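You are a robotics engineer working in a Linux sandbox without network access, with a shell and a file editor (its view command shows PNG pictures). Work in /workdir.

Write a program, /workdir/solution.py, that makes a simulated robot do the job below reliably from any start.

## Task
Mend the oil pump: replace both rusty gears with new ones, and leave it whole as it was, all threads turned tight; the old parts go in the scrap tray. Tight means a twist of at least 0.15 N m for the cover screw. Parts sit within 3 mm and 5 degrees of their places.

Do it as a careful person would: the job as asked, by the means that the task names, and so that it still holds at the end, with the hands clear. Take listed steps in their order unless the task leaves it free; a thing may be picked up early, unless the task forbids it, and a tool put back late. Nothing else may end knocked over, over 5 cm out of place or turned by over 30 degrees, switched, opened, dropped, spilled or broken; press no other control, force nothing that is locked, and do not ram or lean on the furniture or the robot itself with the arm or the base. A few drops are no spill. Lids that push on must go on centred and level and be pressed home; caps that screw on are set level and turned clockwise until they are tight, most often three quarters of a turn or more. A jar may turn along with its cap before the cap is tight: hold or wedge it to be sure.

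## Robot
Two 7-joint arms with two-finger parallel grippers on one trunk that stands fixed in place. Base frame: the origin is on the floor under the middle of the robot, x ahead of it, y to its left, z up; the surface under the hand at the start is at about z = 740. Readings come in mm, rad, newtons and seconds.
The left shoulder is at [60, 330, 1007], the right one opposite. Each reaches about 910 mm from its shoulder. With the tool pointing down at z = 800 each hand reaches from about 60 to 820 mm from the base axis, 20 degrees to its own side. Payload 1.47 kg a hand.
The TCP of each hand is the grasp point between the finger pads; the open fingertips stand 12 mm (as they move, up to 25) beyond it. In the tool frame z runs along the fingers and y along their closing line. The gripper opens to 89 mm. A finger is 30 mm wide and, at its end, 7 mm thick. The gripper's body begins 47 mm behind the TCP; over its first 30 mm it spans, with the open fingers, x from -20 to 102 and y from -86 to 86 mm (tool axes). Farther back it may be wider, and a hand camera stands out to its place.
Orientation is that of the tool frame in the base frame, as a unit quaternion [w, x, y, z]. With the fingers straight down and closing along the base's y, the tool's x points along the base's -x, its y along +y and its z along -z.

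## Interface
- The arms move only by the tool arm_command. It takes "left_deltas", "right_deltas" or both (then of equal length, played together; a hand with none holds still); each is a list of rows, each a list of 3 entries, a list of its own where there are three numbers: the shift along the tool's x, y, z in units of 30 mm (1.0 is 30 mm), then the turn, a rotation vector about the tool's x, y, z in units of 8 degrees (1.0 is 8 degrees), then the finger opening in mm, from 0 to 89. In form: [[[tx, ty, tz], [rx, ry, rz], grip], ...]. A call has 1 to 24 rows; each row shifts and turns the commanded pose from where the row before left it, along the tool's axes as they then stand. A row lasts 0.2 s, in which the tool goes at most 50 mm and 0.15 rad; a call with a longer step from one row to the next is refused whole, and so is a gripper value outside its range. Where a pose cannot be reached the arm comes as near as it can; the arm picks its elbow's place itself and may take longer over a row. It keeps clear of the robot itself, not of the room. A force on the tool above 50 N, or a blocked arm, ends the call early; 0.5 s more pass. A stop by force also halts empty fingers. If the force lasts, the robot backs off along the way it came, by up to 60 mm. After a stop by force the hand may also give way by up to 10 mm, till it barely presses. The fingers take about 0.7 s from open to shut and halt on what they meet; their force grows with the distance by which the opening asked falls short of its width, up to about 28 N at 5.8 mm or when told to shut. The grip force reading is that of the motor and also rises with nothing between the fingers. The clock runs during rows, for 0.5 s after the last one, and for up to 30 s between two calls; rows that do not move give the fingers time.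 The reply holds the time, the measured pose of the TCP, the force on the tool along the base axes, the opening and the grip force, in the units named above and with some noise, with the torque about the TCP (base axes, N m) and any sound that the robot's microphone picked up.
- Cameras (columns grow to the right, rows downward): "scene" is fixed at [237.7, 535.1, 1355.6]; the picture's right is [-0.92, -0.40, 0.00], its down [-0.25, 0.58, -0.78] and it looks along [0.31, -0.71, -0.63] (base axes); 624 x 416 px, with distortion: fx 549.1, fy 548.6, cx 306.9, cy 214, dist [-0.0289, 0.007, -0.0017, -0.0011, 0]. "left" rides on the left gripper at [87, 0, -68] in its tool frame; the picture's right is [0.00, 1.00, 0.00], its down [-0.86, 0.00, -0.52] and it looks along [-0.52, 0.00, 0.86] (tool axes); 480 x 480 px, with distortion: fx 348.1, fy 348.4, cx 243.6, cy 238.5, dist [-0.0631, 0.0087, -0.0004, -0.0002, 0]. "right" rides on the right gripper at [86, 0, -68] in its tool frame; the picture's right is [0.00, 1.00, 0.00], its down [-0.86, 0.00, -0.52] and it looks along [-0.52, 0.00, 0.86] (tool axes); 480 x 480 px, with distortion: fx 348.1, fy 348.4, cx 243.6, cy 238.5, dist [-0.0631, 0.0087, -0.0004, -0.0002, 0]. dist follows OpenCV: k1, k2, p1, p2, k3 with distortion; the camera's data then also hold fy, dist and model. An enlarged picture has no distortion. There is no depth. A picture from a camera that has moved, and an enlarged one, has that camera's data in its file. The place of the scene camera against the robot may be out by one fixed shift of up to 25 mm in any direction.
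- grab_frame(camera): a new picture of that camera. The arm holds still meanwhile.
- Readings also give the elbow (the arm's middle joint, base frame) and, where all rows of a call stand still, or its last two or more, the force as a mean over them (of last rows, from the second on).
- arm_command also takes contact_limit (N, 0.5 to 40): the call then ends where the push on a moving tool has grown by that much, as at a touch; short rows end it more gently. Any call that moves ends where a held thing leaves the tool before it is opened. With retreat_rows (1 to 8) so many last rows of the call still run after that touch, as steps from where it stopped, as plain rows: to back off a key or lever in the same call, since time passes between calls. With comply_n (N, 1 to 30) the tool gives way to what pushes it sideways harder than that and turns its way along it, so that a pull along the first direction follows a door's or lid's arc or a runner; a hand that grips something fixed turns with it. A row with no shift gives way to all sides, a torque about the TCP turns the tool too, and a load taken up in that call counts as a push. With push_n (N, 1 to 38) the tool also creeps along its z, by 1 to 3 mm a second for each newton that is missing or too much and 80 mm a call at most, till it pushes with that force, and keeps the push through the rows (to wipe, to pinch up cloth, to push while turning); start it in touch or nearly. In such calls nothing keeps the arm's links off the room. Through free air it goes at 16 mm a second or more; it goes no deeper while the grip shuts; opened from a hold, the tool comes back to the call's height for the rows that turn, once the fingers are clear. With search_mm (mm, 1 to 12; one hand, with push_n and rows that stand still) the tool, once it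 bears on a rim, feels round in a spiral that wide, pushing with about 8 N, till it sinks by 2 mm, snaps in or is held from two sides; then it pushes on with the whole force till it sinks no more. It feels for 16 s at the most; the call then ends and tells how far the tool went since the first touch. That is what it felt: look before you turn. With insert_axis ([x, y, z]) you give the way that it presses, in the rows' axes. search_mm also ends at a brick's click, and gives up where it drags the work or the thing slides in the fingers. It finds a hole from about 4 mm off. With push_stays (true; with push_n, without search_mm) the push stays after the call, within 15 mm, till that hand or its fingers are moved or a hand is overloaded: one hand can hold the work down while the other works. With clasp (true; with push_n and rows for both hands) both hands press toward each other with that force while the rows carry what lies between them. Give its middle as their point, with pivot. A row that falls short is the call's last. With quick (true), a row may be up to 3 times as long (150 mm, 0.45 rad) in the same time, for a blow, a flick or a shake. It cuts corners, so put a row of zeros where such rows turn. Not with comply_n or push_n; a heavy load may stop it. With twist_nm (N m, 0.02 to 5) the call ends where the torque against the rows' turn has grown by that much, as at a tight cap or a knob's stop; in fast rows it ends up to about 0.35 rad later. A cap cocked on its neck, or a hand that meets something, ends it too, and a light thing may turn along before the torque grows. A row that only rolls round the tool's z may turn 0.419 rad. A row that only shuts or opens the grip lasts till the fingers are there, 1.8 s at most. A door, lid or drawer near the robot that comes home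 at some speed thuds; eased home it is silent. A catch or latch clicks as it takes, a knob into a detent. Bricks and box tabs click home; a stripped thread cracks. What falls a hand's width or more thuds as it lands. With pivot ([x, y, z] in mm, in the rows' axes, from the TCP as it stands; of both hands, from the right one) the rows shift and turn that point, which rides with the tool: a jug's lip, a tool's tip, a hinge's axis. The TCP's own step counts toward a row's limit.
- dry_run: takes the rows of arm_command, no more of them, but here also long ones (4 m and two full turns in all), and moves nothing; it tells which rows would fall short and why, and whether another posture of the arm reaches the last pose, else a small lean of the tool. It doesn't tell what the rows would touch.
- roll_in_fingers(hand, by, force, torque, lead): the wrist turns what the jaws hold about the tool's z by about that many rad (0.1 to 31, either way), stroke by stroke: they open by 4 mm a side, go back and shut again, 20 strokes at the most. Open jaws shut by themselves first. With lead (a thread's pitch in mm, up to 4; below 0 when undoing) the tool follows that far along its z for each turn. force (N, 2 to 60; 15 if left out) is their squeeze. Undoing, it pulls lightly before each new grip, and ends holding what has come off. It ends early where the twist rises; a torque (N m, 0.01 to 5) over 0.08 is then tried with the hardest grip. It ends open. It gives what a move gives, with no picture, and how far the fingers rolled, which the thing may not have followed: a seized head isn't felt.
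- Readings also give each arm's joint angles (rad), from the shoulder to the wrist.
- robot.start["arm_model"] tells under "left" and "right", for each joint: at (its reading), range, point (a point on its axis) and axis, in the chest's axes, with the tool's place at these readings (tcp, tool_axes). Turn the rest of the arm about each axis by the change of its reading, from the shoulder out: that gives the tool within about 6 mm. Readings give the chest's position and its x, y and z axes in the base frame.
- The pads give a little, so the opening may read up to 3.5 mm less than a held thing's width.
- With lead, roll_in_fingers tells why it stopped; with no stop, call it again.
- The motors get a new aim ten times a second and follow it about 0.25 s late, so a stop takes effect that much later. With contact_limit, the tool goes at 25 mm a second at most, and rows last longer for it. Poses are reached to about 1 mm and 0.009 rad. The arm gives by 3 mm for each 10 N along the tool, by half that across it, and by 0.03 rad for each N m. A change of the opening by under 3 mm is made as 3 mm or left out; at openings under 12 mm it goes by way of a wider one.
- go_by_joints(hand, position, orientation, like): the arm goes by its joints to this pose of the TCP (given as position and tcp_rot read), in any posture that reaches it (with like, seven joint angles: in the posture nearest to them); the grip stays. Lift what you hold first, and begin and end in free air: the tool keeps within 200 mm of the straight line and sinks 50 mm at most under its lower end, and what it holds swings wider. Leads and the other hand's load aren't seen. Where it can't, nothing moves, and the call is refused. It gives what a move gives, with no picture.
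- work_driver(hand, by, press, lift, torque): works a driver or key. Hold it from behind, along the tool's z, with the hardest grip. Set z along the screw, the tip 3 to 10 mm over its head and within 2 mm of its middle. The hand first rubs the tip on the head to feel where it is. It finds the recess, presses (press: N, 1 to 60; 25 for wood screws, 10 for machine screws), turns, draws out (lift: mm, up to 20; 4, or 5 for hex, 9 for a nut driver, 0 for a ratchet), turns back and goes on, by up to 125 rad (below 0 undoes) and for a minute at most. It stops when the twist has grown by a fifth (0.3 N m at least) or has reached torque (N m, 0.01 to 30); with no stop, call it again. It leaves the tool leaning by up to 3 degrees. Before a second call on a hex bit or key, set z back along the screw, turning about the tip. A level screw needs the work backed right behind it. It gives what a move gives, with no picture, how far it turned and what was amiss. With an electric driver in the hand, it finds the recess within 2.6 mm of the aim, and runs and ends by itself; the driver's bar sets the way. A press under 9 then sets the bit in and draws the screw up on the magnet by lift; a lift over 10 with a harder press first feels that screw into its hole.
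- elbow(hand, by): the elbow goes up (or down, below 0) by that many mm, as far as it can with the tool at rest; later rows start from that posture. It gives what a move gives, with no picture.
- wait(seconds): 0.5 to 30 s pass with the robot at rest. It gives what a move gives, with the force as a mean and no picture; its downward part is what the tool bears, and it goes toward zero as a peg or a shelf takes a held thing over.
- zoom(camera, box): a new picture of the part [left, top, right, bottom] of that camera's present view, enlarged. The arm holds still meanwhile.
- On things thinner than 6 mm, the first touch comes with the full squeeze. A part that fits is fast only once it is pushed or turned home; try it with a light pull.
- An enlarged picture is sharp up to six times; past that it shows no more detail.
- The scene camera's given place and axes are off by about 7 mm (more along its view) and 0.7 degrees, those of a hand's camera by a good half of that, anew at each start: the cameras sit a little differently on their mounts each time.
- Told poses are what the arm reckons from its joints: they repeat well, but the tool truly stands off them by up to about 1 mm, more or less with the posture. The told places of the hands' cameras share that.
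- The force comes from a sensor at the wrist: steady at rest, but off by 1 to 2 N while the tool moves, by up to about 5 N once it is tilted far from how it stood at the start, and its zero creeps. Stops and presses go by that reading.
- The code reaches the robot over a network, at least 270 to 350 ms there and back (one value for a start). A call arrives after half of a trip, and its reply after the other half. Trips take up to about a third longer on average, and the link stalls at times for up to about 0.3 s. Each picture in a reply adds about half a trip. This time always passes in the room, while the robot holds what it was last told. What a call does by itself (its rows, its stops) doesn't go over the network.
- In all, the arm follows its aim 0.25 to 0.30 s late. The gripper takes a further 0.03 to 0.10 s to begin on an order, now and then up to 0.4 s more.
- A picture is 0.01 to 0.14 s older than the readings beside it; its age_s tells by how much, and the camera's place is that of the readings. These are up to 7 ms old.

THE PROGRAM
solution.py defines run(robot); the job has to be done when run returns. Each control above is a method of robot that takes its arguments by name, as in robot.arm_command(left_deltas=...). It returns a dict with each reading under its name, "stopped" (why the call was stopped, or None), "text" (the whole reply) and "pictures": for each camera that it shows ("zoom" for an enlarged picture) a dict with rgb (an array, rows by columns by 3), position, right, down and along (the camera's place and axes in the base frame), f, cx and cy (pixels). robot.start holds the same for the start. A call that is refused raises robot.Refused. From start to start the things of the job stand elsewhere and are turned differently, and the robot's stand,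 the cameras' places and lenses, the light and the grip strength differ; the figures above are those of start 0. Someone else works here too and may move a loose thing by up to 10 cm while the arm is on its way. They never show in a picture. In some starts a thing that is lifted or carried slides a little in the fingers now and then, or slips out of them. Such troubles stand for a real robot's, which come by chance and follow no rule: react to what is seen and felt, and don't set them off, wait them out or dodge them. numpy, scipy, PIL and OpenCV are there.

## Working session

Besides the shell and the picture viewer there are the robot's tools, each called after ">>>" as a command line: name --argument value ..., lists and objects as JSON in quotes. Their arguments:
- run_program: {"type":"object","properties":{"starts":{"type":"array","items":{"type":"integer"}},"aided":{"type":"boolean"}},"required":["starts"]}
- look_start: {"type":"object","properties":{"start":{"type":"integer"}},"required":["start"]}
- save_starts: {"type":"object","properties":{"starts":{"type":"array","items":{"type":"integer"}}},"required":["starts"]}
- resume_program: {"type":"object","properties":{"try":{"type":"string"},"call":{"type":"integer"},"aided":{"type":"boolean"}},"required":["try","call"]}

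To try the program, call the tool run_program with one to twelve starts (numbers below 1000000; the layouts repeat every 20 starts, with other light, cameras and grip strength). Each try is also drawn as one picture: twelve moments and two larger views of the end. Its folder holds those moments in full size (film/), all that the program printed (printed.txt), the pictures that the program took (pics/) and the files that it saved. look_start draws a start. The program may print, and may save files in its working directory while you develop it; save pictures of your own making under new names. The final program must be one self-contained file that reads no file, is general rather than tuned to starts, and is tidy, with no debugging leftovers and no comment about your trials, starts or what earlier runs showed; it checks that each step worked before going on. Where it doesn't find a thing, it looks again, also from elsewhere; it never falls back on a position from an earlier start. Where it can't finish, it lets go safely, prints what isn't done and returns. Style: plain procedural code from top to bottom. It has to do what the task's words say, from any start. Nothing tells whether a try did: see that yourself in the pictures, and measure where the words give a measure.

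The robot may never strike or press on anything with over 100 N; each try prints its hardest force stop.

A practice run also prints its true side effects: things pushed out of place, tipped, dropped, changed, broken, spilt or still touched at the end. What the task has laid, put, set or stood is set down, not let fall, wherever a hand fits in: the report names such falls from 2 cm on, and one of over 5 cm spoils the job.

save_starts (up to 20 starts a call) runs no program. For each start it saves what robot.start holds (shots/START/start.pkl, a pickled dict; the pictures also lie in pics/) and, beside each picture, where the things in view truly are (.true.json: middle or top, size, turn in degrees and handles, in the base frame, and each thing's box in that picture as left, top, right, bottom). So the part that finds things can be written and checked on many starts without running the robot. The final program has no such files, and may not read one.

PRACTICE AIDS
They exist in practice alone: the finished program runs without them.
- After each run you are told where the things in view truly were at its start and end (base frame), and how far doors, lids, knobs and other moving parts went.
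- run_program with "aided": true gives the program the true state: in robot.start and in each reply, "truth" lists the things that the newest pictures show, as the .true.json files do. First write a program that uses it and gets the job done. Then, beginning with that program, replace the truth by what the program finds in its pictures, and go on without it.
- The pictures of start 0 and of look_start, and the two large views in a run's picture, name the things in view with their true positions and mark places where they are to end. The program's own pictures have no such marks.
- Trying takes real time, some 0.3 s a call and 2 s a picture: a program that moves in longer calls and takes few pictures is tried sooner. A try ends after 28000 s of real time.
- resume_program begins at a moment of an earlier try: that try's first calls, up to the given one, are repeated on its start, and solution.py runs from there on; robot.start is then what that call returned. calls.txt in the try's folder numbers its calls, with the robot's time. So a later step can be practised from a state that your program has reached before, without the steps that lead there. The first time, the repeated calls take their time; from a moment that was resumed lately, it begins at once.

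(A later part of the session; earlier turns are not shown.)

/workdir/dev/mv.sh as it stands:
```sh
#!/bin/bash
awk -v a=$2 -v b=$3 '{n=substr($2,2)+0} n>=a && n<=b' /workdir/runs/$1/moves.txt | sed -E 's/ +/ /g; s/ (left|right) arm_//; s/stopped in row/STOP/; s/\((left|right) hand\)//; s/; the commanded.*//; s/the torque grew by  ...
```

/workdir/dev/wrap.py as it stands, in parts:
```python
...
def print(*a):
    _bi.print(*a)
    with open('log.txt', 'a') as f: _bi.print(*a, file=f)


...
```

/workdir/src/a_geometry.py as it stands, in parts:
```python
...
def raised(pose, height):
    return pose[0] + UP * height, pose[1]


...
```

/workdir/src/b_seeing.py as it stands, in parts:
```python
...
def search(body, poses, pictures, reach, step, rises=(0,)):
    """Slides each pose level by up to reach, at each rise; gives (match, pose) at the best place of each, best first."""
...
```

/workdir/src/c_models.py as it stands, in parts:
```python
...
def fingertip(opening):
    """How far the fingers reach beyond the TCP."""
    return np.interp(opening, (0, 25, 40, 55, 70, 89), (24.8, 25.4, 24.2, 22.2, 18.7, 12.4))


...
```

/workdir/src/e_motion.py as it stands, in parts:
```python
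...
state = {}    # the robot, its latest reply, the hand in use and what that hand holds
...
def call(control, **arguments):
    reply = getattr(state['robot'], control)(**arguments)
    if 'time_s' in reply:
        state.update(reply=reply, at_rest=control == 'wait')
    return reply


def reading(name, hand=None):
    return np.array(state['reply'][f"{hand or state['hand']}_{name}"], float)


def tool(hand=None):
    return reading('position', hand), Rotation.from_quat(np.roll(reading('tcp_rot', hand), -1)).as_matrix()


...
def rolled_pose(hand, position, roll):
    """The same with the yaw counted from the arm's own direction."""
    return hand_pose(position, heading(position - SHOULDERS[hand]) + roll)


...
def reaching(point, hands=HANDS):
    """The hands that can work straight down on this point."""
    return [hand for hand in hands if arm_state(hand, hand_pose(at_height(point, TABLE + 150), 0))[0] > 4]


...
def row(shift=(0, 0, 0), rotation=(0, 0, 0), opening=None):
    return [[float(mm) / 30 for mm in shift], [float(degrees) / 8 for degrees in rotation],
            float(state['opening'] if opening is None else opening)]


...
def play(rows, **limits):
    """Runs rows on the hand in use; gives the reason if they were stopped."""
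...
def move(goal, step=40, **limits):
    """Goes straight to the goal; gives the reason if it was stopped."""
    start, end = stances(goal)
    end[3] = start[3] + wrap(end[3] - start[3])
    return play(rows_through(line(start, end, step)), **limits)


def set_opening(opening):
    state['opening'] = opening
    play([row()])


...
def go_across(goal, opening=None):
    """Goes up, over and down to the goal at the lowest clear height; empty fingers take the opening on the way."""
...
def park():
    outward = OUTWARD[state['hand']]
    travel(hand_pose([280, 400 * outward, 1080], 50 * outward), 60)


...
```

```bash
cd /workdir && W=260 dev/mv.sh 044_start138 228 236; echo; W=260 dev/mv.sh 044_start138 294 303; echo;  W=260 dev/mv.sh 044_start138 320 328; echo; W=260 dev/mv.sh 044_start138 345 353
```

```text
 522.5 #228 rows 1 p [548.6,-70.5,818.5] roll 62.4 lean 0.3 F [0.0,0.3,0.6] T [-0.11,0.08,-0.02] w 54.1 gf 28 j [30,26,-3,107,1,47,117] bend 46 | | 
 524.8 #229 rows 1 {'cl': 10} p [548.8,-70.8,854.0] roll 62.4 lean 0.3 F [0.0,0.8,-1.9] T [-0.1,0.01,-0.02] w 54.1 gf 28 j [30,23,-3,106,1,51,117] bend 51 | | 
 529.6 #230 rows 11 p [372.4,166.3,793.1] roll 92.2 lean 0.2 F [-0.1,0.7,-1.9] T [-0.08,0.0,-0.01] w 54.1 gf 28 j [47,35,12,99,-10,47,94] bend 46 | | 
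 530.9 #231 right wait rows 0 {'seconds': 0.5} p [372.4,166.4,793.1] roll 92.2 lean 0.2 F [0.1,0.8,-1.9] T [-0.09,0.02,-0.01] w 54.1 gf 28 j [47,35,12,99,-10,47,94] bend 46 | | 
 532.9 #233 rows 1 p [371.7,167.7,771.8] roll 92.0 lean 0.3 F [0.3,0.7,-1.6] T [-0.09,0.05,-0.01] w 54.1 gf 28 j [48,37,12,99,-10,45,94] bend 44 | | 
 534.9 #234 rows 6 {'cl': 3} p [371.9,167.3,762.3] roll 92.1 lean 0.2 F [0.0,0.6,-1.6] T [-0.07,0.01,0.0] w 54.1 gf 28 j [48,38,11,99,-11,43,95] bend 43 | STOP 6 : touch
 536.1 #235 rows 1 p [372.0,167.5,762.7] roll 92.0 lean 0.3 F [0.2,0.5,0.3] T [-0.07,0.03,-0.01] w 69.5 gf 0 j [48,38,11,99,-11,43,95] bend 43 | | 
 539.4 #236 rows 11 p [547.8,-70.3,868.3] roll 62.5 lean 0.3 F [-0.3,1.2,0.1] T [-0.15,-0.05,0.0] w 39.6 gf 0 j [32,22,-4,105,2,53,116] bend 53 | | 

 642.0 #295 rows 10 p [372.5,167.6,792.0] roll 92.4 lean 0.2 F [0.0,0.5,0.3] T [-0.07,0.02,0.0] w 69.5 gf 0 j [48,35,11,99,-9,47,94] bend 46 | | 
 643.5 #296 right wait rows 0 {'seconds': 0.5} p [372.6,167.5,792.3] roll 92.3 lean 0.3 F [0.0,0.2,0.5] T [-0.02,0.02,-0.01] w 69.5 gf 0 j [48,35,11,99,-9,47,94] bend 46 | | 
 646.0 #298 rows 6 {'cl': 4} p [371.4,167.7,762.2] roll 92.3 lean 0.2 F [-0.2,0.7,0.4] T [-0.09,-0.01,0.0] w 69.5 gf 0 j [49,38,11,99,-10,43,94] bend 43 | | 
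 647.9 #299 rows 1 p [371.9,169.8,767.1] roll 92.3 lean 0.3 F [0.0,0.9,6.5] T [-0.07,0.07,0.0] w 0.0 gf 23 j [49,38,11,99,-10,44,94] bend 43 | | 
 650.0 #300 rows 1 p [371.9,169.8,767.0] roll 92.2 lean 0.3 F [0.1,0.7,0.3] T [-0.09,0.03,-0.01] w 69.5 gf 0 j [49,38,11,99,-10,44,94] bend 43 | | 
 651.3 #301 rows 1 p [371.2,168.0,793.4] roll 92.4 lean 0.1 F [0.1,0.5,0.2] T [-0.05,0.03,-0.01] w 69.5 gf 0 j [48,35,11,99,-9,47,93] bend 46 | | 
 653.8 #302 rows 8 p [372.0,167.0,998.8] roll 34.6 lean 0.4 F [0.2,0.7,0.0] T [-0.09,0.03,-0.01] w 79.6 gf 0 j [55,23,3,82,-1,76,146] bend 75 | | 
 655.2 #303 right wait rows 0 {'seconds': 0.5} p [371.9,167.1,998.7] roll 34.9 lean 0.4 F [0.0,0.5,0.0] T [-0.07,0.01,-0.01] w 79.6 gf 0 j [55,23,3,82,-1,76,146] bend 75 | | 

 682.2 #320 rows 4 p [387.3,196.9,794.3] roll 93.3 lean 0.2 F [-0.1,0.6,1.0] T [-0.05,-0.01,-0.01] w 69.5 gf 0 j [51,41,9,89,-8,51,91] bend 50 | | 
 683.5 #321 right wait rows 0 {'seconds': 0.5} p [386.7,196.5,793.1] roll 93.3 lean 0.1 F [0.1,0.5,0.5] T [-0.06,0.02,-0.01] w 69.5 gf 0 j [51,41,9,89,-8,51,91] bend 51 | | 
 686.4 #323 rows 7 {'cl': 4} p [387.2,196.6,762.8] roll 92.7 lean 0.1 F [-0.2,0.9,0.5] T [-0.11,-0.03,-0.02] w 69.5 gf 0 j [51,44,9,89,-8,48,92] bend 47 | | 
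 688.0 #324 rows 1 p [387.9,197.5,766.9] roll 92.7 lean 0.0 F [-0.1,0.0,6.0] T [-0.1,0.02,-0.01] w 0.0 gf 20 j [51,43,9,89,-8,48,92] bend 48 | | 
 690.1 #325 rows 1 p [387.8,197.5,766.5] roll 92.7 lean 0.0 F [0.0,0.6,0.0] T [-0.07,0.02,-0.01] w 70.0 gf 0 j [51,44,9,89,-8,48,92] bend 48 | | 
 691.3 #326 rows 1 p [387.5,196.5,792.7] roll 92.7 lean 0.0 F [0.0,0.8,0.4] T [-0.11,0.02,-0.01] w 70.0 gf 0 j [51,41,9,89,-8,51,92] bend 50 | | 
 694.0 #327 rows 8 p [386.9,196.6,999.6] roll 35.2 lean 0.3 F [0.3,0.2,-0.2] T [-0.01,0.05,-0.02] w 80.1 gf 0 j [59,30,-1,70,0,80,145] bend 79 | | 
 695.3 #328 right wait rows 0 {'seconds': 0.5} p [387.3,197.4,1000.2] roll 35.1 lean 0.3 F [-0.1,0.5,0.2] T [-0.06,0.01,-0.01] w 80.1 gf 0 j [59,30,-1,70,0,80,145] bend 80 | | 

 725.5 #345 rows 21 p [387.4,196.8,793.2] roll 273.1 lean 0.5 F [0.0,0.5,0.0] T [-0.06,0.02,-0.01] w 70.0 gf 0 j [31,47,36,87,-31,57,-76] bend 51 | | 
 726.9 #346 right elbo rows 0 {'hand': 'right','by': 250} p [387.6,196.1,792.7] roll 272.9 lean 0.5 F [-0.3,0.5,-0.2] T [-0.06,-0.03,-0.01] w 70.0 gf 0 j [44,42,18,88,-15,53,-84] bend 51 | | right hand out of reach,approached as far as the arm can: row 1
 728.2 #347 right wait rows 0 {'seconds': 0.5} p [387.5,196.3,792.8] roll 273.0 lean 0.5 F [0.0,0.7,0.0] T [-0.1,0.01,-0.01] w 70.0 gf 0 j [44,42,18,88,-15,53,-84] bend 51 | | 
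 731.0 #349 rows 6 {'cl': 4} p [388.9,196.9,762.9] roll 273.5 lean 0.2 F [-0.3,0.9,0.2] T [-0.13,-0.03,-0.01] w 70.0 gf 0 j [44,45,17,88,-17,49,-84] bend 47 | | 
 732.7 #350 rows 1 p [389.1,197.9,766.8] roll 273.7 lean 0.2 F [-0.7,-0.6,6.1] T [-0.08,0.07,0.01] w 0.0 gf 22 j [44,45,18,88,-17,49,-84] bend 48 | | 
 734.8 #351 rows 1 p [389.1,197.8,766.5] roll 273.6 lean 0.1 F [-0.1,0.9,0.2] T [-0.13,-0.01,-0.01] w 70.0 gf 0 j [44,45,18,88,-17,50,-84] bend 48 | | 
 735.9 #352 rows 1 p [388.4,196.6,791.8] roll 273.6 lean 0.1 F [0.0,1.0,-0.1] T [-0.14,0.0,-0.01] w 70.0 gf 0 j [44,42,19,88,-16,52,-84] bend 50 | | 
 738.4 #353 rows 7 p [388.8,196.3,1000.7] roll 325.1 lean 0.3 F [-0.3,0.5,0.3] T [-0.06,-0.02,-0.01] w 80.1 gf 0 j [37,34,32,69,-17,81,-136] bend 79 | | 
```

```bash
cd /workdir && awk '/== step 15/,/== step 17/' runs/044_start130/log.txt | sed -E 's/ +/ /g' | cut -c1-230 | head -60
```

```text
 426.3 #180 == step 15 scrap ('old gear 1',) real 773
 437.5 #185 measure_pump PUMP_OPEN pic [36] share 0.68 [599.7, -119.8, 739.8] yaw -90.2 tilt 0.0 n 0.0s
 437.5 #185 truth [('rusty gear', [600.0, -105.0, 788.0], -90.0, 0), ('rusty gear', [600.0, -135.0, 788.0], -72.0, 0)]
 443.5 #188 STOP stopped in row 1 (left hand): the held thing left the tool; the commanded pose is now the measured one
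Setback: the old gear 1 has left the fingers.
 456.6 #196 measure_loose tray TRAY pic [37, 38] share 0.65 [679.7, 30.1, 738.4] yaw -84.6 tilt 0.0 n 0.1s
 456.6 #196 truth [('scrap tray', [679.0, 31.0, 755.0], -84.0, 0), ('rusty gear', [600.0, -105.0, 788.0], -89.0, 0)]
 456.6 #196 measure_loose plate PLATE pic [37] share 0.77 [464.4, -175.1, 740.0] yaw -90.1 tilt 0.0 n 0.0s
 456.6 #196 truth [('wear plate', [466.0, -175.0, 743.0], -90.0, 0), ('rusty gear', [600.0, -135.0, 788.0], -72.0, 0)]
 466.5 #202 match_resting gear GEAR pic [39, 40] share 0.03 [630.9, -89.4, 756.6] yaw 43.7 tilt 89.9 n [(0, 0.0), (44, 0.01), (90, 0.03), (125, 0.0), (180, 0.0), (90, 0.0)] 1.5s
 466.5 #202 truth [('rusty gear', [600.0, -105.0, 788.0], -89.0, 0), ('rusty gear', [600.0, -135.0, 788.0], -72.0, 0)]
 466.5 #202 match_resting gear GEAR pic [39, 40] share 0.20 [683.0, -42.2, 756.5] yaw -92.8 tilt 120.7 n [(2, 0.17), (45, 0.2), (91, 0.17), (121, 0.2), (178, 0.12), (89, 0.14)] 1.7s
 466.5 #202 truth [('scrap tray', [679.0, 31.0, 755.0], -84.0, 0), ('rusty gear', [600.0, -105.0, 788.0], -89.0, 0)]
 466.5 #202 match_resting gear GEAR pic [39, 40] share 0.03 [621.3, -84.8, 761.3] yaw 120.5 tilt 44.1 n [(0, 0.0), (44, 0.03), (90, 0.0), (125, 0.0), (180, 0.0), (90, 0.0)] 1.5s
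 466.5 #202 truth [('rusty gear', [600.0, -105.0, 788.0], -89.0, 0), ('rusty gear', [600.0, -135.0, 788.0], -72.0, 0)]
 466.5 #202 match_resting gear GEAR pic [39, 40] share 0.21 [618.7, -24.7, 757.3] yaw -76.3 tilt 91.6 n [(1, 0.19), (45, 0.21), (91, 0.18), (122, 0.17), (179, 0.14), (92, 0.21)] 1.6s
 466.5 #202 truth [('scrap tray', [679.0, 31.0, 755.0], -84.0, 0), ('rusty gear', [600.0, -105.0, 788.0], -89.0, 0)]
 466.5 #202 match_tumbled gear GEAR pic [39, 40] share 0.31 [601.0, -106.0, 787.2] yaw 161.5 tilt 177.1 n 14.7s
 466.5 #202 truth [('rusty gear', [600.0, -105.0, 788.0], -89.0, 0), ('rusty gear', [600.0, -135.0, 788.0], -72.0, 0)]
 466.5 #202 match_tumbled gear GEAR pic [39, 40] share 0.24 [657.8, -41.6, 761.3] yaw -20.7 tilt 110.5 n 14.5s
 466.5 #202 truth [('scrap tray', [679.0, 31.0, 755.0], -84.0, 0), ('rusty gear', [600.0, -105.0, 788.0], -89.0, 0)]
 466.5 #202 match_tumbled gear GEAR pic [39, 40] share 0.31 [602.0, -107.1, 790.5] yaw -51.4 tilt 116.8 n 15.9s
 466.5 #202 truth [('rusty gear', [600.0, -105.0, 788.0], -89.0, 0), ('rusty gear', [600.0, -135.0, 788.0], -72.0, 0)]
 466.5 #202 match_tumbled gear GEAR pic [39, 40] share 0.27 [606.3, -37.5, 792.4] yaw 143.8 tilt 94.7 n 14.6s
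 466.5 #202 truth [('rusty gear', [600.0, -105.0, 788.0], -89.0, 0), ('rusty gear', [600.0, -135.0, 788.0], -72.0, 0)]
 520.8 #215 match_resting gear GEAR pic [43, 44] share 0.15 [757.8, -214.3, 758.5] yaw -91.2 tilt 121.0 n [(1, 0.1), (43, 0.15), (89, 0.11), (121, 0.15), (179, 0.07), (90, 0.08)] 1.8s
 520.8 #215 truth [('new gear', [700.0, -294.0, 764.0], -23.0, 0), ('rusty gear', [600.0, -135.0, 788.0], -72.0, 0)]
 520.8 #215 match_tumbled gear GEAR pic [43, 44] share 0.21 [767.9, -194.9, 759.9] yaw 23.8 tilt 58.4 n 14.3s
 520.8 #215 truth [('new gear', [700.0, -294.0, 764.0], -23.0, 0), ('rusty gear', [600.0, -135.0, 788.0], -72.0, 0)]
 546.2 #221 match_resting gear GEAR pic [45, 46] share 0.16 [485.2, -112.1, 756.9] yaw -139.0 tilt 90.4 n [(1, 0.14), (45, 0.13), (90, 0.16), (126, 0.13), (178, 0.15), (89, 0.09)] 1.7s
 546.2 #221 truth [('wear plate', [466.0, -175.0, 743.0], -90.0, 0), ('rusty gear', [600.0, -105.0, 788.0], -89.0, 0)]
 546.2 #221 match_tumbled gear GEAR pic [45, 46] share 0.22 [477.2, -116.2, 775.8] yaw 56.5 tilt 83.5 n 17.8s
 546.2 #221 truth [('wear plate', [466.0, -175.0, 743.0], -90.0, 0), ('rusty gear', [600.0, -105.0, 788.0], -89.0, 0)]
 571.3 #227 match_resting gear GEAR pic [47, 48] share 0.21 [658.2, -55.6, 758.2] yaw 26.9 tilt 90.8 n [(1, 0.11), (44, 0.08), (91, 0.14), (124, 0.11), (178, 0.11), (91, 0.21)] 1.4s
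 571.3 #227 truth [('rusty gear', [600.0, -105.0, 788.0], -89.0, 0), ('scrap tray', [679.0, 31.0, 755.0], -84.0, 0)]
 571.3 #227 match_tumbled gear GEAR pic [47, 48] share 0.22 [658.3, -55.1, 757.0] yaw 82.1 tilt 95.0 n 12.5s
 571.3 #227 truth [('rusty gear', [600.0, -105.0, 788.0], -89.0, 0), ('scrap tray', [679.0, 31.0, 755.0], -84.0, 0)]
Setback: the old gear 1 is not to be seen.
 594.5 #233 measure_loose tray TRAY pic [49] share 0.70 [679.1, 30.6, 738.7] yaw -84.3 tilt 0.0 n 0.0s
 594.5 #233 truth [('scrap tray', [679.0, 31.0, 755.0], -84.0, 0), ('rusty gear', [600.0, -105.0, 788.0], -89.0, 0)]
 594.5 #233 measure_loose plate PLATE pic [50] share 0.79 [465.8, -175.1, 740.6] yaw -89.9 tilt 0.0 n 0.0s
 594.5 #233 truth [('wear plate', [466.0, -175.0, 743.0], -90.0, 0), ('rusty gear', [600.0, -135.0, 788.0], -72.0, 0)]
 604.2 #239 match_resting gear GEAR pic [51, 52] share 0.17 [635.6, -107.5, 756.5] yaw 180.0 tilt 89.8 n [(0, 0.0), (43, 0.15), (90, 0.17), (125, 0.13), (180, 0.0), (90, 0.03)] 1.4s
 604.2 #239 truth [('rusty gear', [600.0, -105.0, 788.0], -89.0, 0), ('rusty gear', [600.0, -135.0, 788.0], -72.0, 0)]
 604.2 #239 match_resting gear GEAR pic [51, 52] share 0.30 [630.5, -179.4, 757.2] yaw 179.5 tilt 122.7 n [(0, 0.2), (44, 0.15), (88, 0.17), (123, 0.3), (178, 0.18), (88, 0.2)] 1.5s
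 604.2 #239 truth [('rusty gear', [600.0, -135.0, 788.0], -72.0, 0), ('rusty gear', [600.0, -105.0, 788.0], -89.0, 0)]
 604.2 #239 match_resting gear GEAR pic [51, 52] share 0.05 [626.6, -95.5, 758.6] yaw -108.5 tilt 125.3 n [(0, 0.0), (44, 0.0), (90, 0.01), (125, 0.05), (180, 0.0), (90, 0.04)] 1.4s
 604.2 #239 truth [('rusty gear', [600.0, -105.0, 788.0], -89.0, 0), ('rusty gear', [600.0, -135.0, 788.0], -72.0, 0)]
 604.2 #239 match_resting gear GEAR pic [51, 52] share 0.23 [641.1, -21.3, 757.5] yaw 23.5 tilt 90.8 n [(0, 0.17), (45, 0.19), (90, 0.23), (126, 0.17), (178, 0.17), (91, 0.23)] 1.5s
 604.2 #239 truth [('scrap tray', [679.0, 31.0, 755.0], -84.0, 0), ('rusty gear', [600.0, -105.0, 788.0], -89.0, 0)]
 604.2 #239 match_tumbled gear GEAR pic [51, 52] share 0.21 [636.0, -114.5, 766.1] yaw -108.3 tilt 106.6 n 12.9s
 604.2 #239 truth [('rusty gear', [600.0, -105.0, 788.0], -89.0, 0), ('rusty gear', [600.0, -135.0, 788.0], -72.0, 0)]
 604.2 #239 match_tumbled gear GEAR pic [51, 52] share 0.27 [638.9, -180.2, 750.4] yaw -17.4 tilt 117.1 n 13.3s
 604.2 #239 truth [('rusty gear', [600.0, -135.0, 788.0], -72.0, 0), ('rusty gear', [600.0, -105.0, 788.0], -89.0, 0)]
 604.2 #239 match_tumbled gear GEAR pic [51, 52] share 0.31 [600.4, -110.1, 798.4] yaw -15.7 tilt 78.8 n 13.2s
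 604.2 #239 truth [('rusty gear', [600.0, -105.0, 788.0], -89.0, 0), ('rusty gear', [600.0, -135.0, 788.0], -72.0, 0)]
 604.2 #239 match_tumbled gear GEAR pic [51, 52] share 0.28 [638.1, -25.9, 792.9] yaw 106.7 tilt 93.9 n 13.9s
 604.2 #239 truth [('scrap tray', [679.0, 31.0, 755.0], -84.0, 0), ('rusty gear', [600.0, -105.0, 788.0], -89.0, 0)]
 653.5 #251 match_resting gear GEAR pic [55, 56] share 0.16 [485.3, -111.7, 757.5] yaw -139.7 tilt 89.5 n [(2, 0.13), (45, 0.14), (89, 0.16), (126, 0.14), (179, 0.13), (90, 0.15)] 1.6s
 653.5 #251 truth [('wear plate', [466.0, -175.0, 743.0], -90.0, 0), ('rusty gear', [600.0, -105.0, 788.0], -89.0, 0)]
```

```bash
cd /workdir && cat > dev/plates.py <<'E'
import re,glob,sys
for run in sorted(sum([glob.glob('/workdir/runs/%s*'%a) for a in sys.argv[1:]],[])):
    try: L=open(run+'/moves.txt').read().split('\n')
    except: continue
    P=[]
    for l in L:
        m=re.search(r'#(\d+) (\w+) (\w+) rows (\d+) (.*?) p (\[.*?\]) roll (\S+) lean (\S+) F (\[.*?\]) T .* w (\S+) gf (\S+)',l)
        if m: P.append((int(m[1]),m[2],int(m[4]),m[5],eval(m[6]),eval(m[9]),float(m[10]),float(m[11]),'stopped' in l,m[8]))
    for a,b in zip(P,P[1:]):
        if "'contact_limit': 4" in a[3] and 60<a[6]<72 and b[2]==1 and b[6]<58 and a[4][2]<765:
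            print(run[-12:],a[0],a[1],a[4],'lean',a[9],'F',a[5][2],'w',a[6],'S' if a[8] else ' ','-> dz %.1f'%(b[4][2]-a[4][2]),'F',b[5][2],'w',b[6],'gf',b[7])
E
python3 dev/plates.py 039 040 041 044
```

```text
039_start102 335 right [501.9, 47.7, 762.5] lean 0.3 F 0.1 w 69.9   -> dz -0.2 F 0.2 w 54.1 gf 21.0
039_start104 606 left [402.5, 133.8, 763.6] lean 0.2 F 0.0 w 69.5   -> dz 0.3 F -0.2 w 54.0 gf 28.0
039_start107 302 right [690.2, -229.7, 762.5] lean 0.3 F 0.4 w 70.1   -> dz 0.3 F 0.2 w 54.1 gf 27.0
039_start107 337 right [684.6, -264.9, 763.1] lean 0.5 F 0.3 w 70.1   -> dz 0.1 F 0.2 w 54.1 gf 28.0
/039_start94 343 left [351.5, 123.5, 762.5] lean 0.2 F -0.2 w 69.9   -> dz 0.3 F 1.5 w 54.0 gf 25.0
/039_start95 450 left [531.3, 44.5, 763.4] lean 0.2 F 0.5 w 70.3   -> dz -0.3 F 0.6 w 54.0 gf 20.0
/039_start96 360 right [366.9, 140.4, 763.4] lean 0.2 F 0.3 w 69.9   -> dz -0.1 F 1.9 w 53.9 gf 23.0
/039_start98 323 right [373.9, 167.9, 762.0] lean 0.4 F -0.1 w 69.4   -> dz 0.4 F 0.1 w 53.8 gf 28.0
/039_start99 331 right [451.9, -89.2, 763.2] lean 0.2 F 0.1 w 69.7   -> dz -0.2 F -0.2 w 54.1 gf 20.0
040_start108 227 right [423.8, 217.9, 763.3] lean 0.2 F 0.6 w 69.4   -> dz 0.0 F 0.4 w 54.1 gf 27.0
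040_start109 331 left [482.8, 9.3, 763.4] lean 0.2 F -0.2 w 70.4   -> dz -0.3 F -0.3 w 54.0 gf 28.0
040_start110 243 right [465.8, -176.8, 762.6] lean 0.1 F -0.1 w 70.4   -> dz 0.2 F -0.2 w 54.0 gf 28.0
040_start111 328 left [530.6, 3.2, 763.0] lean 0.1 F -0.3 w 70.4   -> dz 0.4 F 0.0 w 54.0 gf 28.0
040_start112 225 left [366.1, 151.3, 762.6] lean 0.3 F 0.0 w 69.9   -> dz 0.1 F -0.2 w 54.0 gf 27.0
040_start113 283 right [438.6, -181.2, 762.5] lean 0.3 F 0.0 w 70.0   -> dz 0.2 F 0.0 w 54.0 gf 23.0
040_start114 302 left [338.1, 94.1, 763.1] lean 0.1 F 0.4 w 70.0   -> dz 0.1 F 0.3 w 53.9 gf 28.0
040_start115 316 left [501.8, -193.9, 762.7] lean 0.1 F 0.2 w 70.4   -> dz 0.9 F 0.3 w 54.0 gf 28.0
040_start116 266 right [379.5, 0.7, 763.5] lean 0.2 F 0.2 w 70.3   -> dz 0.4 F 3.6 w 54.1 gf 28.0
040_start117 241 right [576.4, 125.7, 762.5] lean 0.5 F 0.1 w 70.4   -> dz 0.4 F 0.1 w 54.1 gf 28.0
040_start117 263 right [575.7, 117.0, 762.6] lean 0.5 F 0.1 w 70.4   -> dz 0.2 F 2.3 w 54.1 gf 28.0
040_start118 423 right [375.5, 167.4, 762.7] lean 0.1 F -0.5 w 69.9   -> dz 0.3 F -0.1 w 54.0 gf 24.0
040_start119 222 right [453.1, 217.7, 763.3] lean 0.3 F -0.5 w 69.4   -> dz -0.1 F -0.2 w 54.1 gf 28.0
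041_start120 341 right [353.3, -42.1, 762.8] lean 0.4 F 0.6 w 70.4   -> dz -0.3 F 0.5 w 54.1 gf 27.0
041_start121 325 left [426.1, 94.2, 762.9] lean 0.1 F 0.8 w 70.4   -> dz 0.1 F 0.6 w 53.9 gf 28.0
041_start122 269 right [502.2, 50.2, 763.3] lean 0.3 F -0.5 w 69.9   -> dz 0.1 F 1.0 w 53.9 gf 21.0
041_start123 277 left [530.0, -198.7, 762.9] lean 0.5 F -0.3 w 70.3   -> dz 0.2 F -0.4 w 53.9 gf 28.0
041_start124 263 left [626.4, 290.6, 762.5] lean 0.1 F -0.5 w 70.4   -> dz 0.6 F 0.0 w 54.0 gf 28.0
041_start125 354 right [474.7, 49.6, 762.2] lean 0.2 F 0.3 w 69.6   -> dz 0.5 F 0.1 w 54.0 gf 28.0
041_start126 339 right [504.0, -307.4, 763.0] lean 0.0 F -0.6 w 69.5   -> dz 0.2 F -0.4 w 54.0 gf 28.0
041_start127 261 right [691.3, -217.9, 762.7] lean 0.3 F 0.6 w 70.0   -> dz 0.2 F 0.7 w 54.0 gf 28.0
044_start128 248 right [423.7, 218.1, 763.2] lean 0.1 F 0.6 w 69.6   -> dz 0.4 F 4.8 w 54.0 gf 28.0
044_start129 253 left [480.8, 30.1, 762.8] lean 0.3 F -0.7 w 70.4   -> dz -0.1 F -0.4 w 54.0 gf 28.0
044_start131 303 left [502.5, 16.4, 762.8] lean 0.2 F -0.4 w 69.7   -> dz 0.2 F -0.4 w 54.1 gf 23.0
044_start132 464 left [380.3, 149.4, 763.4] lean 0.3 F -0.5 w 69.7   -> dz 0.2 F -0.4 w 54.0 gf 27.0
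044_start133 285 right [466.7, -195.1, 762.6] lean 0.3 F 0.3 w 69.6   -> dz 0.2 F 0.2 w 54.0 gf 28.0
044_start134 272 left [337.2, 94.3, 763.3] lean 0.1 F 0.1 w 69.9   -> dz 0.2 F 0.3 w 54.1 gf 28.0
044_start135 298 left [529.5, 15.0, 762.6] lean 0.4 F 0.0 w 69.6   -> dz 0.2 F 1.2 w 53.9 gf 28.0
044_start136 271 right [380.9, 1.0, 762.4] lean 0.3 F -0.4 w 70.6   -> dz 0.1 F -0.3 w 54.0 gf 28.0
044_start137 298 right [574.3, 127.1, 762.2] lean 0.3 F -0.2 w 70.4   -> dz 0.9 F -0.3 w 54.1 gf 24.0
044_start138 298 right [371.4, 167.7, 762.2] lean 0.2 F 0.4 w 69.5   -> dz 4.9 F 6.5 w 0.0 gf 23.0
044_start138 323 right [387.2, 196.6, 762.8] lean 0.1 F 0.5 w 69.5   -> dz 4.1 F 6.0 w 0.0 gf 20.0
044_start138 349 right [388.9, 196.9, 762.9] lean 0.2 F 0.2 w 70.0   -> dz 3.9 F 6.1 w 0.0 gf 22.0
044_start138 375 right [369.3, 214.6, 763.1] lean 0.2 F 0.4 w 63.9   -> dz 3.7 F 4.8 w 0.0 gf 22.0
044_start138 400 right [405.7, 232.2, 763.2] lean 0.1 F 0.9 w 70.0   -> dz 3.4 F 5.6 w 0.0 gf 23.0
044_start138 427 right [405.4, 234.8, 762.9] lean 0.2 F 0.1 w 70.0   -> dz 4.1 F 5.0 w 0.0 gf 22.0
044_start138 475 right [489.2, 187.5, 762.6] lean 0.1 F 0.2 w 70.0   -> dz 4.2 F 3.7 w 0.0 gf 16.0
044_start138 500 right [483.3, 179.3, 763.8] lean 0.3 F 0.2 w 63.6   -> dz 3.1 F 5.2 w 0.0 gf 22.0
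044_start139 236 right [452.4, 188.5, 763.1] lean 0.1 F 0.7 w 69.4   -> dz 0.1 F 0.4 w 53.8 gf 28.0
```

View /workdir/runs/044_start138/film.png

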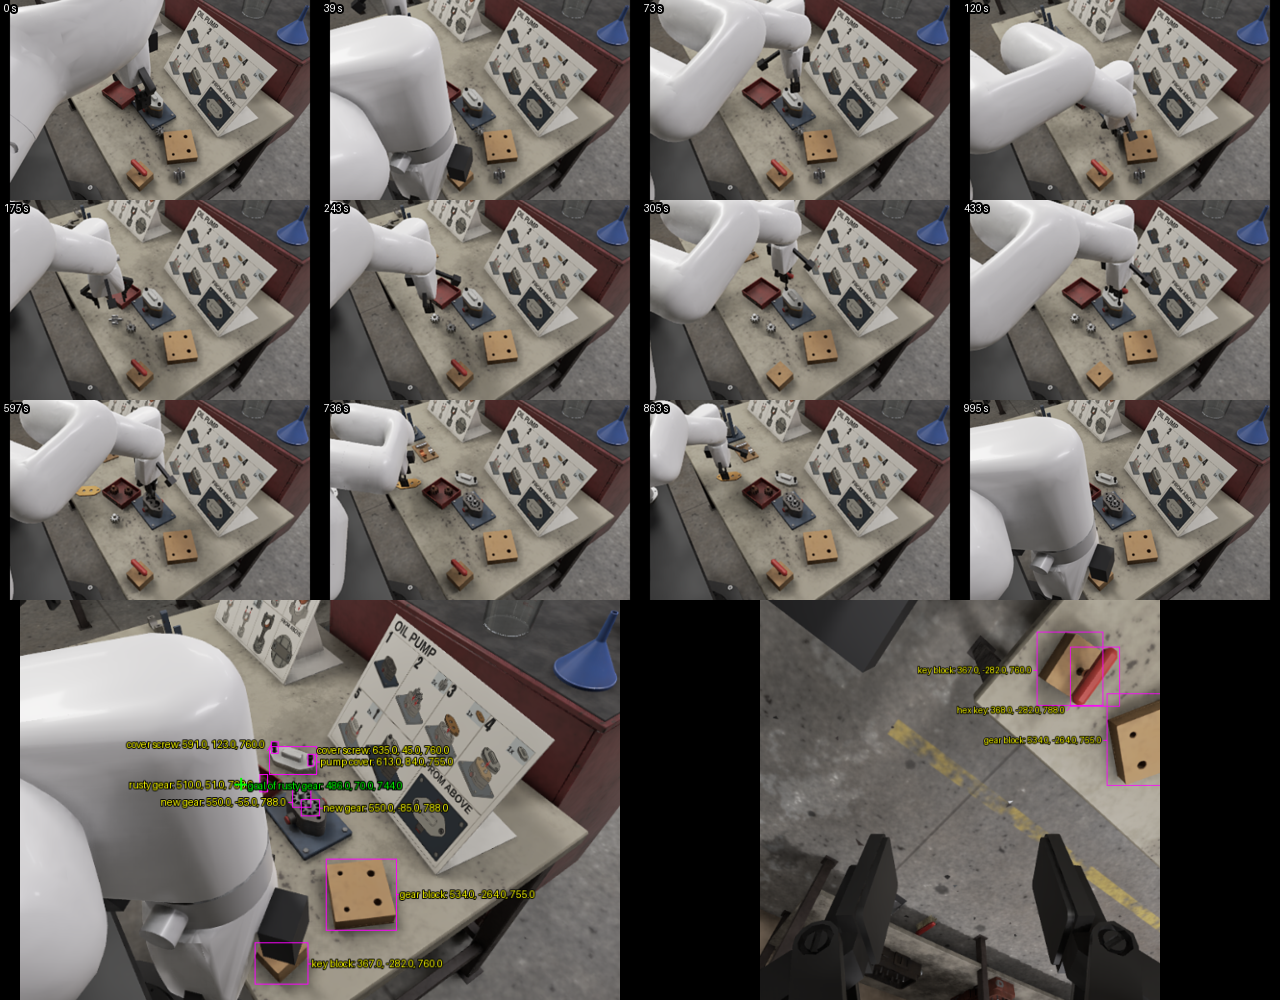

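```bash
cd /workdir && cat > dev/x13.py <<'E'

def experiment():
    park(); state.update(hand='right', opening=89)
    for xy in ((372, 167), (380, -150)):
        for w in (70, 54, 30, 0):
            pose = rolled_pose('right', np.array([*xy, 790.]), 92)
            go_across(raised(pose, 110), w); move(pose); call('wait', seconds=0.6)
            f0 = reading('ft_force')[2]
            move(raised(pose, 745 + fingertip(w) - 790)); call('wait', seconds=0.6)
            out = []
            for k in range(14):
                play([row((0, 0, 0.6))]); call('wait', seconds=0.5)
                out.append((round(tool()[0][2], 1), round(reading('ft_force')[2] - f0, 1)))
                if out[-1][1] > 7: break
            print(xy, w, 'model', 740 + fingertip(w), [(float(a), float(b)) for a, b in out[-6:]])
            move(raised(pose, 110))
        break
    # close on the bare bench
    for z in (763, 761, 759.5):
        pose = rolled_pose('right', np.array([372, 167, z]), 92)
        go_across(raised(pose, 110), 70); move(raised(pose, 20)); move(pose, 4); call('wait', seconds=0.5)
        a = tool()[0][2], reading('ft_force')[2]
        set_opening(0)
        print('shut', z, a, tool()[0][2], reading('ft_force')[2], reading('width'), state['reply']['text'][-200:].replace('\n', ' ')[:0])
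        move(raised(pose, 20))
E
python3 dev/build.py dev exp=dev/x13.py; grep -n "#29[89]\|^29[89]\|^300" runs/044_start138/calls.txt | cut -c1-400
```

```text
1992 lines
298:298 646.0 s arm_command
299:299 647.9 s arm_command
300:300 650.0 s arm_command
```

>>> run_program --starts '[138,118]' --aided true

```text
start 138: the program ran to its end; ended at 212 s after 157 calls; force stops 0; side effects: none; picture: runs/045_start138/film.png
truly, at the start (base frame, mm): new gear middle [511.0, -178.0, 761.0], turned 10.0 degrees; new gear middle [471.0, -348.0, 758.0], turned 152.0 degrees; wear plate middle [550.0, -70.0, 799.0], turned -90.0 degrees; pump cover middle [550.0, -70.0, 817.0], turned -90.0 degrees; cover screw middle [550.0, -26.0, 806.0], turned -90.0 degrees; cover screw middle [550.0, -114.0, 806.0], turned -90.0 degrees; scrap tray top [486.0, 70.0, 744.0], turned -75.0 degrees; scrap tray middle [486.0, 70.0, 755.0], turned -75.0 degrees; hex key middle [367.0, -283.0, 788.0], turned -79.0 degrees; copper bearing shell middle [528.0, 340.0, 760.0], turned 180.0 degrees; rod flange nut middle [440.0, 360.0, 746.0], turned -73.0 degrees; silver bearing shell middle [572.0, 340.0, 760.0], turned 180.0 degrees; key block middle [367.0, -283.0, 760.0], turned -79.0 degrees; shell board middle [550.0, 375.0, 751.0], turned -180.0 degrees; short wrist pin middle [550.0, 415.0, 757.0], turned -90.0 degrees; gear block middle [534.0, -264.0, 755.0], turned -117.0 degrees
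truly, at the end (base frame, mm): new gear middle [511.0, -178.0, 761.0], turned 10.0 degrees; new gear middle [471.0, -348.0, 758.0], turned 152.0 degrees; wear plate middle [550.0, -70.0, 799.0], turned -90.0 degrees; pump cover middle [550.0, -70.0, 817.0], turned -90.0 degrees; cover screw middle [550.0, -26.0, 806.0], turned -90.0 degrees; cover screw middle [550.0, -114.0, 806.0], turned -90.0 degrees; scrap tray top [486.0, 70.0, 744.0], turned -75.0 degrees; scrap tray middle [486.0, 70.0, 755.0], turned -75.0 degrees; rod flange nut middle [440.0, 360.0, 746.0], turned -73.0 degrees; copper bearing shell middle [528.0, 340.0, 760.0], turned 180.0 degrees; silver bearing shell middle [572.0, 340.0, 760.0], turned 180.0 degrees; shell board middle [550.0, 375.0, 751.0], turned -180.0 degrees; short wrist pin middle [550.0, 415.0, 757.0], turned -90.0 degrees; new piston middle [550.0, 550.0, 779.0], turned -180.0 degrees
(372, 167) 70 model 758.7 [(758.0, 0.4), (756.7, 0.4), (756.0, 0.4), (755.9, 0.4), (755.7, 3.1), (755.7, 2.9)]
(372, 167) 54 model 762.3333333333334 [(762.2, 0.1), (761.4, 0.2), (761.4, -0.2), (760.2, 0.2), (759.4, 0.4), (759.4, 0.6)]
(372, 167) 30 model 765.0 [(765.3, 0.2), (764.0, 0.2), (762.9, 0.0), (762.8, 0.1), (762.0, 0.3), (762.0, 0.3)]
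(372, 167) 0 model 764.8 [(764.3, -0.3), (764.3, 0.1), (763.0, 0.0), (763.0, -0.1), (762.2, 0.2), (761.2, 0.7)]
shut 763 (np.float64(762.9), np.float64(0.3)) 762.9 0.4 0.0 
shut 761 (np.float64(761.3), np.float64(0.2)) 761.4 1.0 0.0 
shut 759.5 (np.float64(760.4), np.float64(0.4)) 761.1 3.6 0.0

start 118: the program ran to its end; ended at 210 s after 157 calls; force stops 0; side effects: none; picture: runs/045_start118/film.png
truly, at the start (base frame, mm): new gear middle [511.0, -178.0, 761.0], turned 10.0 degrees; new gear middle [471.0, -348.0, 758.0], turned 152.0 degrees; wear plate middle [550.0, -70.0, 799.0], turned -90.0 degrees; pump cover middle [550.0, -70.0, 817.0], turned -90.0 degrees; cover screw middle [550.0, -26.0, 806.0], turned -90.0 degrees; cover screw middle [550.0, -114.0, 806.0], turned -90.0 degrees; scrap tray top [486.0, 70.0, 744.0], turned -75.0 degrees; hex key middle [367.0, -283.0, 788.0], turned -79.0 degrees; key block middle [367.0, -283.0, 760.0], turned -79.0 degrees; scrap tray middle [486.0, 70.0, 755.0], turned -75.0 degrees; gear block middle [534.0, -264.0, 755.0], turned -117.0 degrees
truly, at the end (base frame, mm): new gear middle [511.0, -178.0, 761.0], turned 10.0 degrees; new gear middle [471.0, -348.0, 758.0], turned 152.0 degrees; wear plate middle [550.0, -70.0, 799.0], turned -90.0 degrees; pump cover middle [550.0, -70.0, 817.0], turned -90.0 degrees; cover screw middle [550.0, -26.0, 806.0], turned -90.0 degrees; cover screw middle [550.0, -114.0, 806.0], turned -90.0 degrees; scrap tray top [486.0, 70.0, 744.0], turned -75.0 degrees; scrap tray middle [486.0, 70.0, 755.0], turned -75.0 degrees; rod flange nut middle [440.0, 360.0, 746.0], turned -73.0 degrees; copper bearing shell middle [528.0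, 340.0, 760.0], turned 180.0 degrees; rod flange nut middle [440.0, 420.0, 746.0], turned -90.0 degrees; silver bearing shell middle [572.0, 340.0, 760.0], turned 180.0 degrees; shell board middle [550.0, 375.0, 751.0], turned -180.0 degrees; short wrist pin middle [550.0, 415.0, 757.0], turned -90.0 degrees; new piston middle [550.0, 550.0, 779.0], turned -180.0 degrees; key block middle [367.0, -283.0, 760.0], turned -79.0 degrees
(372, 167) 70 model 758.7 [(758.9, 1.5), (758.9, 2.7), (758.8, 4.3), (758.8, 4.1), (758.7, 5.8), (758.7, 5.8)]
(372, 167) 54 model 762.3333333333334 [(762.5, 0.6), (762.4, 2.8), (762.4, 2.4), (762.4, 4.6), (762.3, 6.4), (762.3, 6.2)]
(372, 167) 30 model 765.0 [(765.2, 0.2), (765.1, 2.4), (765.1, 2.8), (765.0, 4.7), (765.0, 4.5), (765.0, 6.4)]
(372, 167) 0 model 764.8 [(764.8, 0.5), (764.5, 2.4), (764.5, 2.4), (764.5, 4.9), (764.5, 4.9), (764.5, 6.8)]
shut 763 (np.float64(763.3), np.float64(0.0)) 764.5 4.4 0.0 
shut 761 (np.float64(761.0), np.float64(-0.6)) 764.8 7.3 0.0 
shut 759.5 (np.float64(758.7), np.float64(-0.3)) 764.6 10.4 0.0
```

```bash
cd /workdir && cat > dev/x13.py <<'E'

def experiment():
    T = state['robot'].start['truth']
    cov = next(t for t in T if t['name'] == 'pump cover')['centre']
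    pts = np.array([t['centre'][:2] for t in T if 'centre' in t])
    def touch(point, roll, z):
        h = state['hand']
        pose = rolled_pose(h, np.array([*point[:2], z + 24.8]), roll)
        go_across(raised(pose, 950 - pose[0][2]), 0); move(raised(pose, 8)); call('wait', seconds=0.5)
        f0 = reading('ft_force')[2]
        s = move(raised(pose, -8), 2.5, contact_limit=3)
        out = round(float(tool()[0][2] - pose[0][2]), 1)
        move(raised(pose, 950 - pose[0][2]))
        return out if s else None
    park()
    for hand in ('right', 'left'):
        state.update(hand=hand, opening=60)
        cand = [np.array([x, y, 0.]) for x in range(cov[0].__int__() - 190, cov[0].__int__() - 100, 20) for y in range(int(cov[1]) - 100, int(cov[1]) + 140, 20)]
        spot = max(cand, key=lambda c: np.linalg.norm(pts - c[:2], axis=1).min())
        ok = reaching(np.array(cov), [hand])
        print(hand, 'boss', ok and [touch(cov, r, 833) for r in (70, 250)], 'bench', spot[:2], touch(spot, 92, 740))
        park()
E
python3 dev/build.py dev exp=dev/x13.py
```

```text
1989 lines
```

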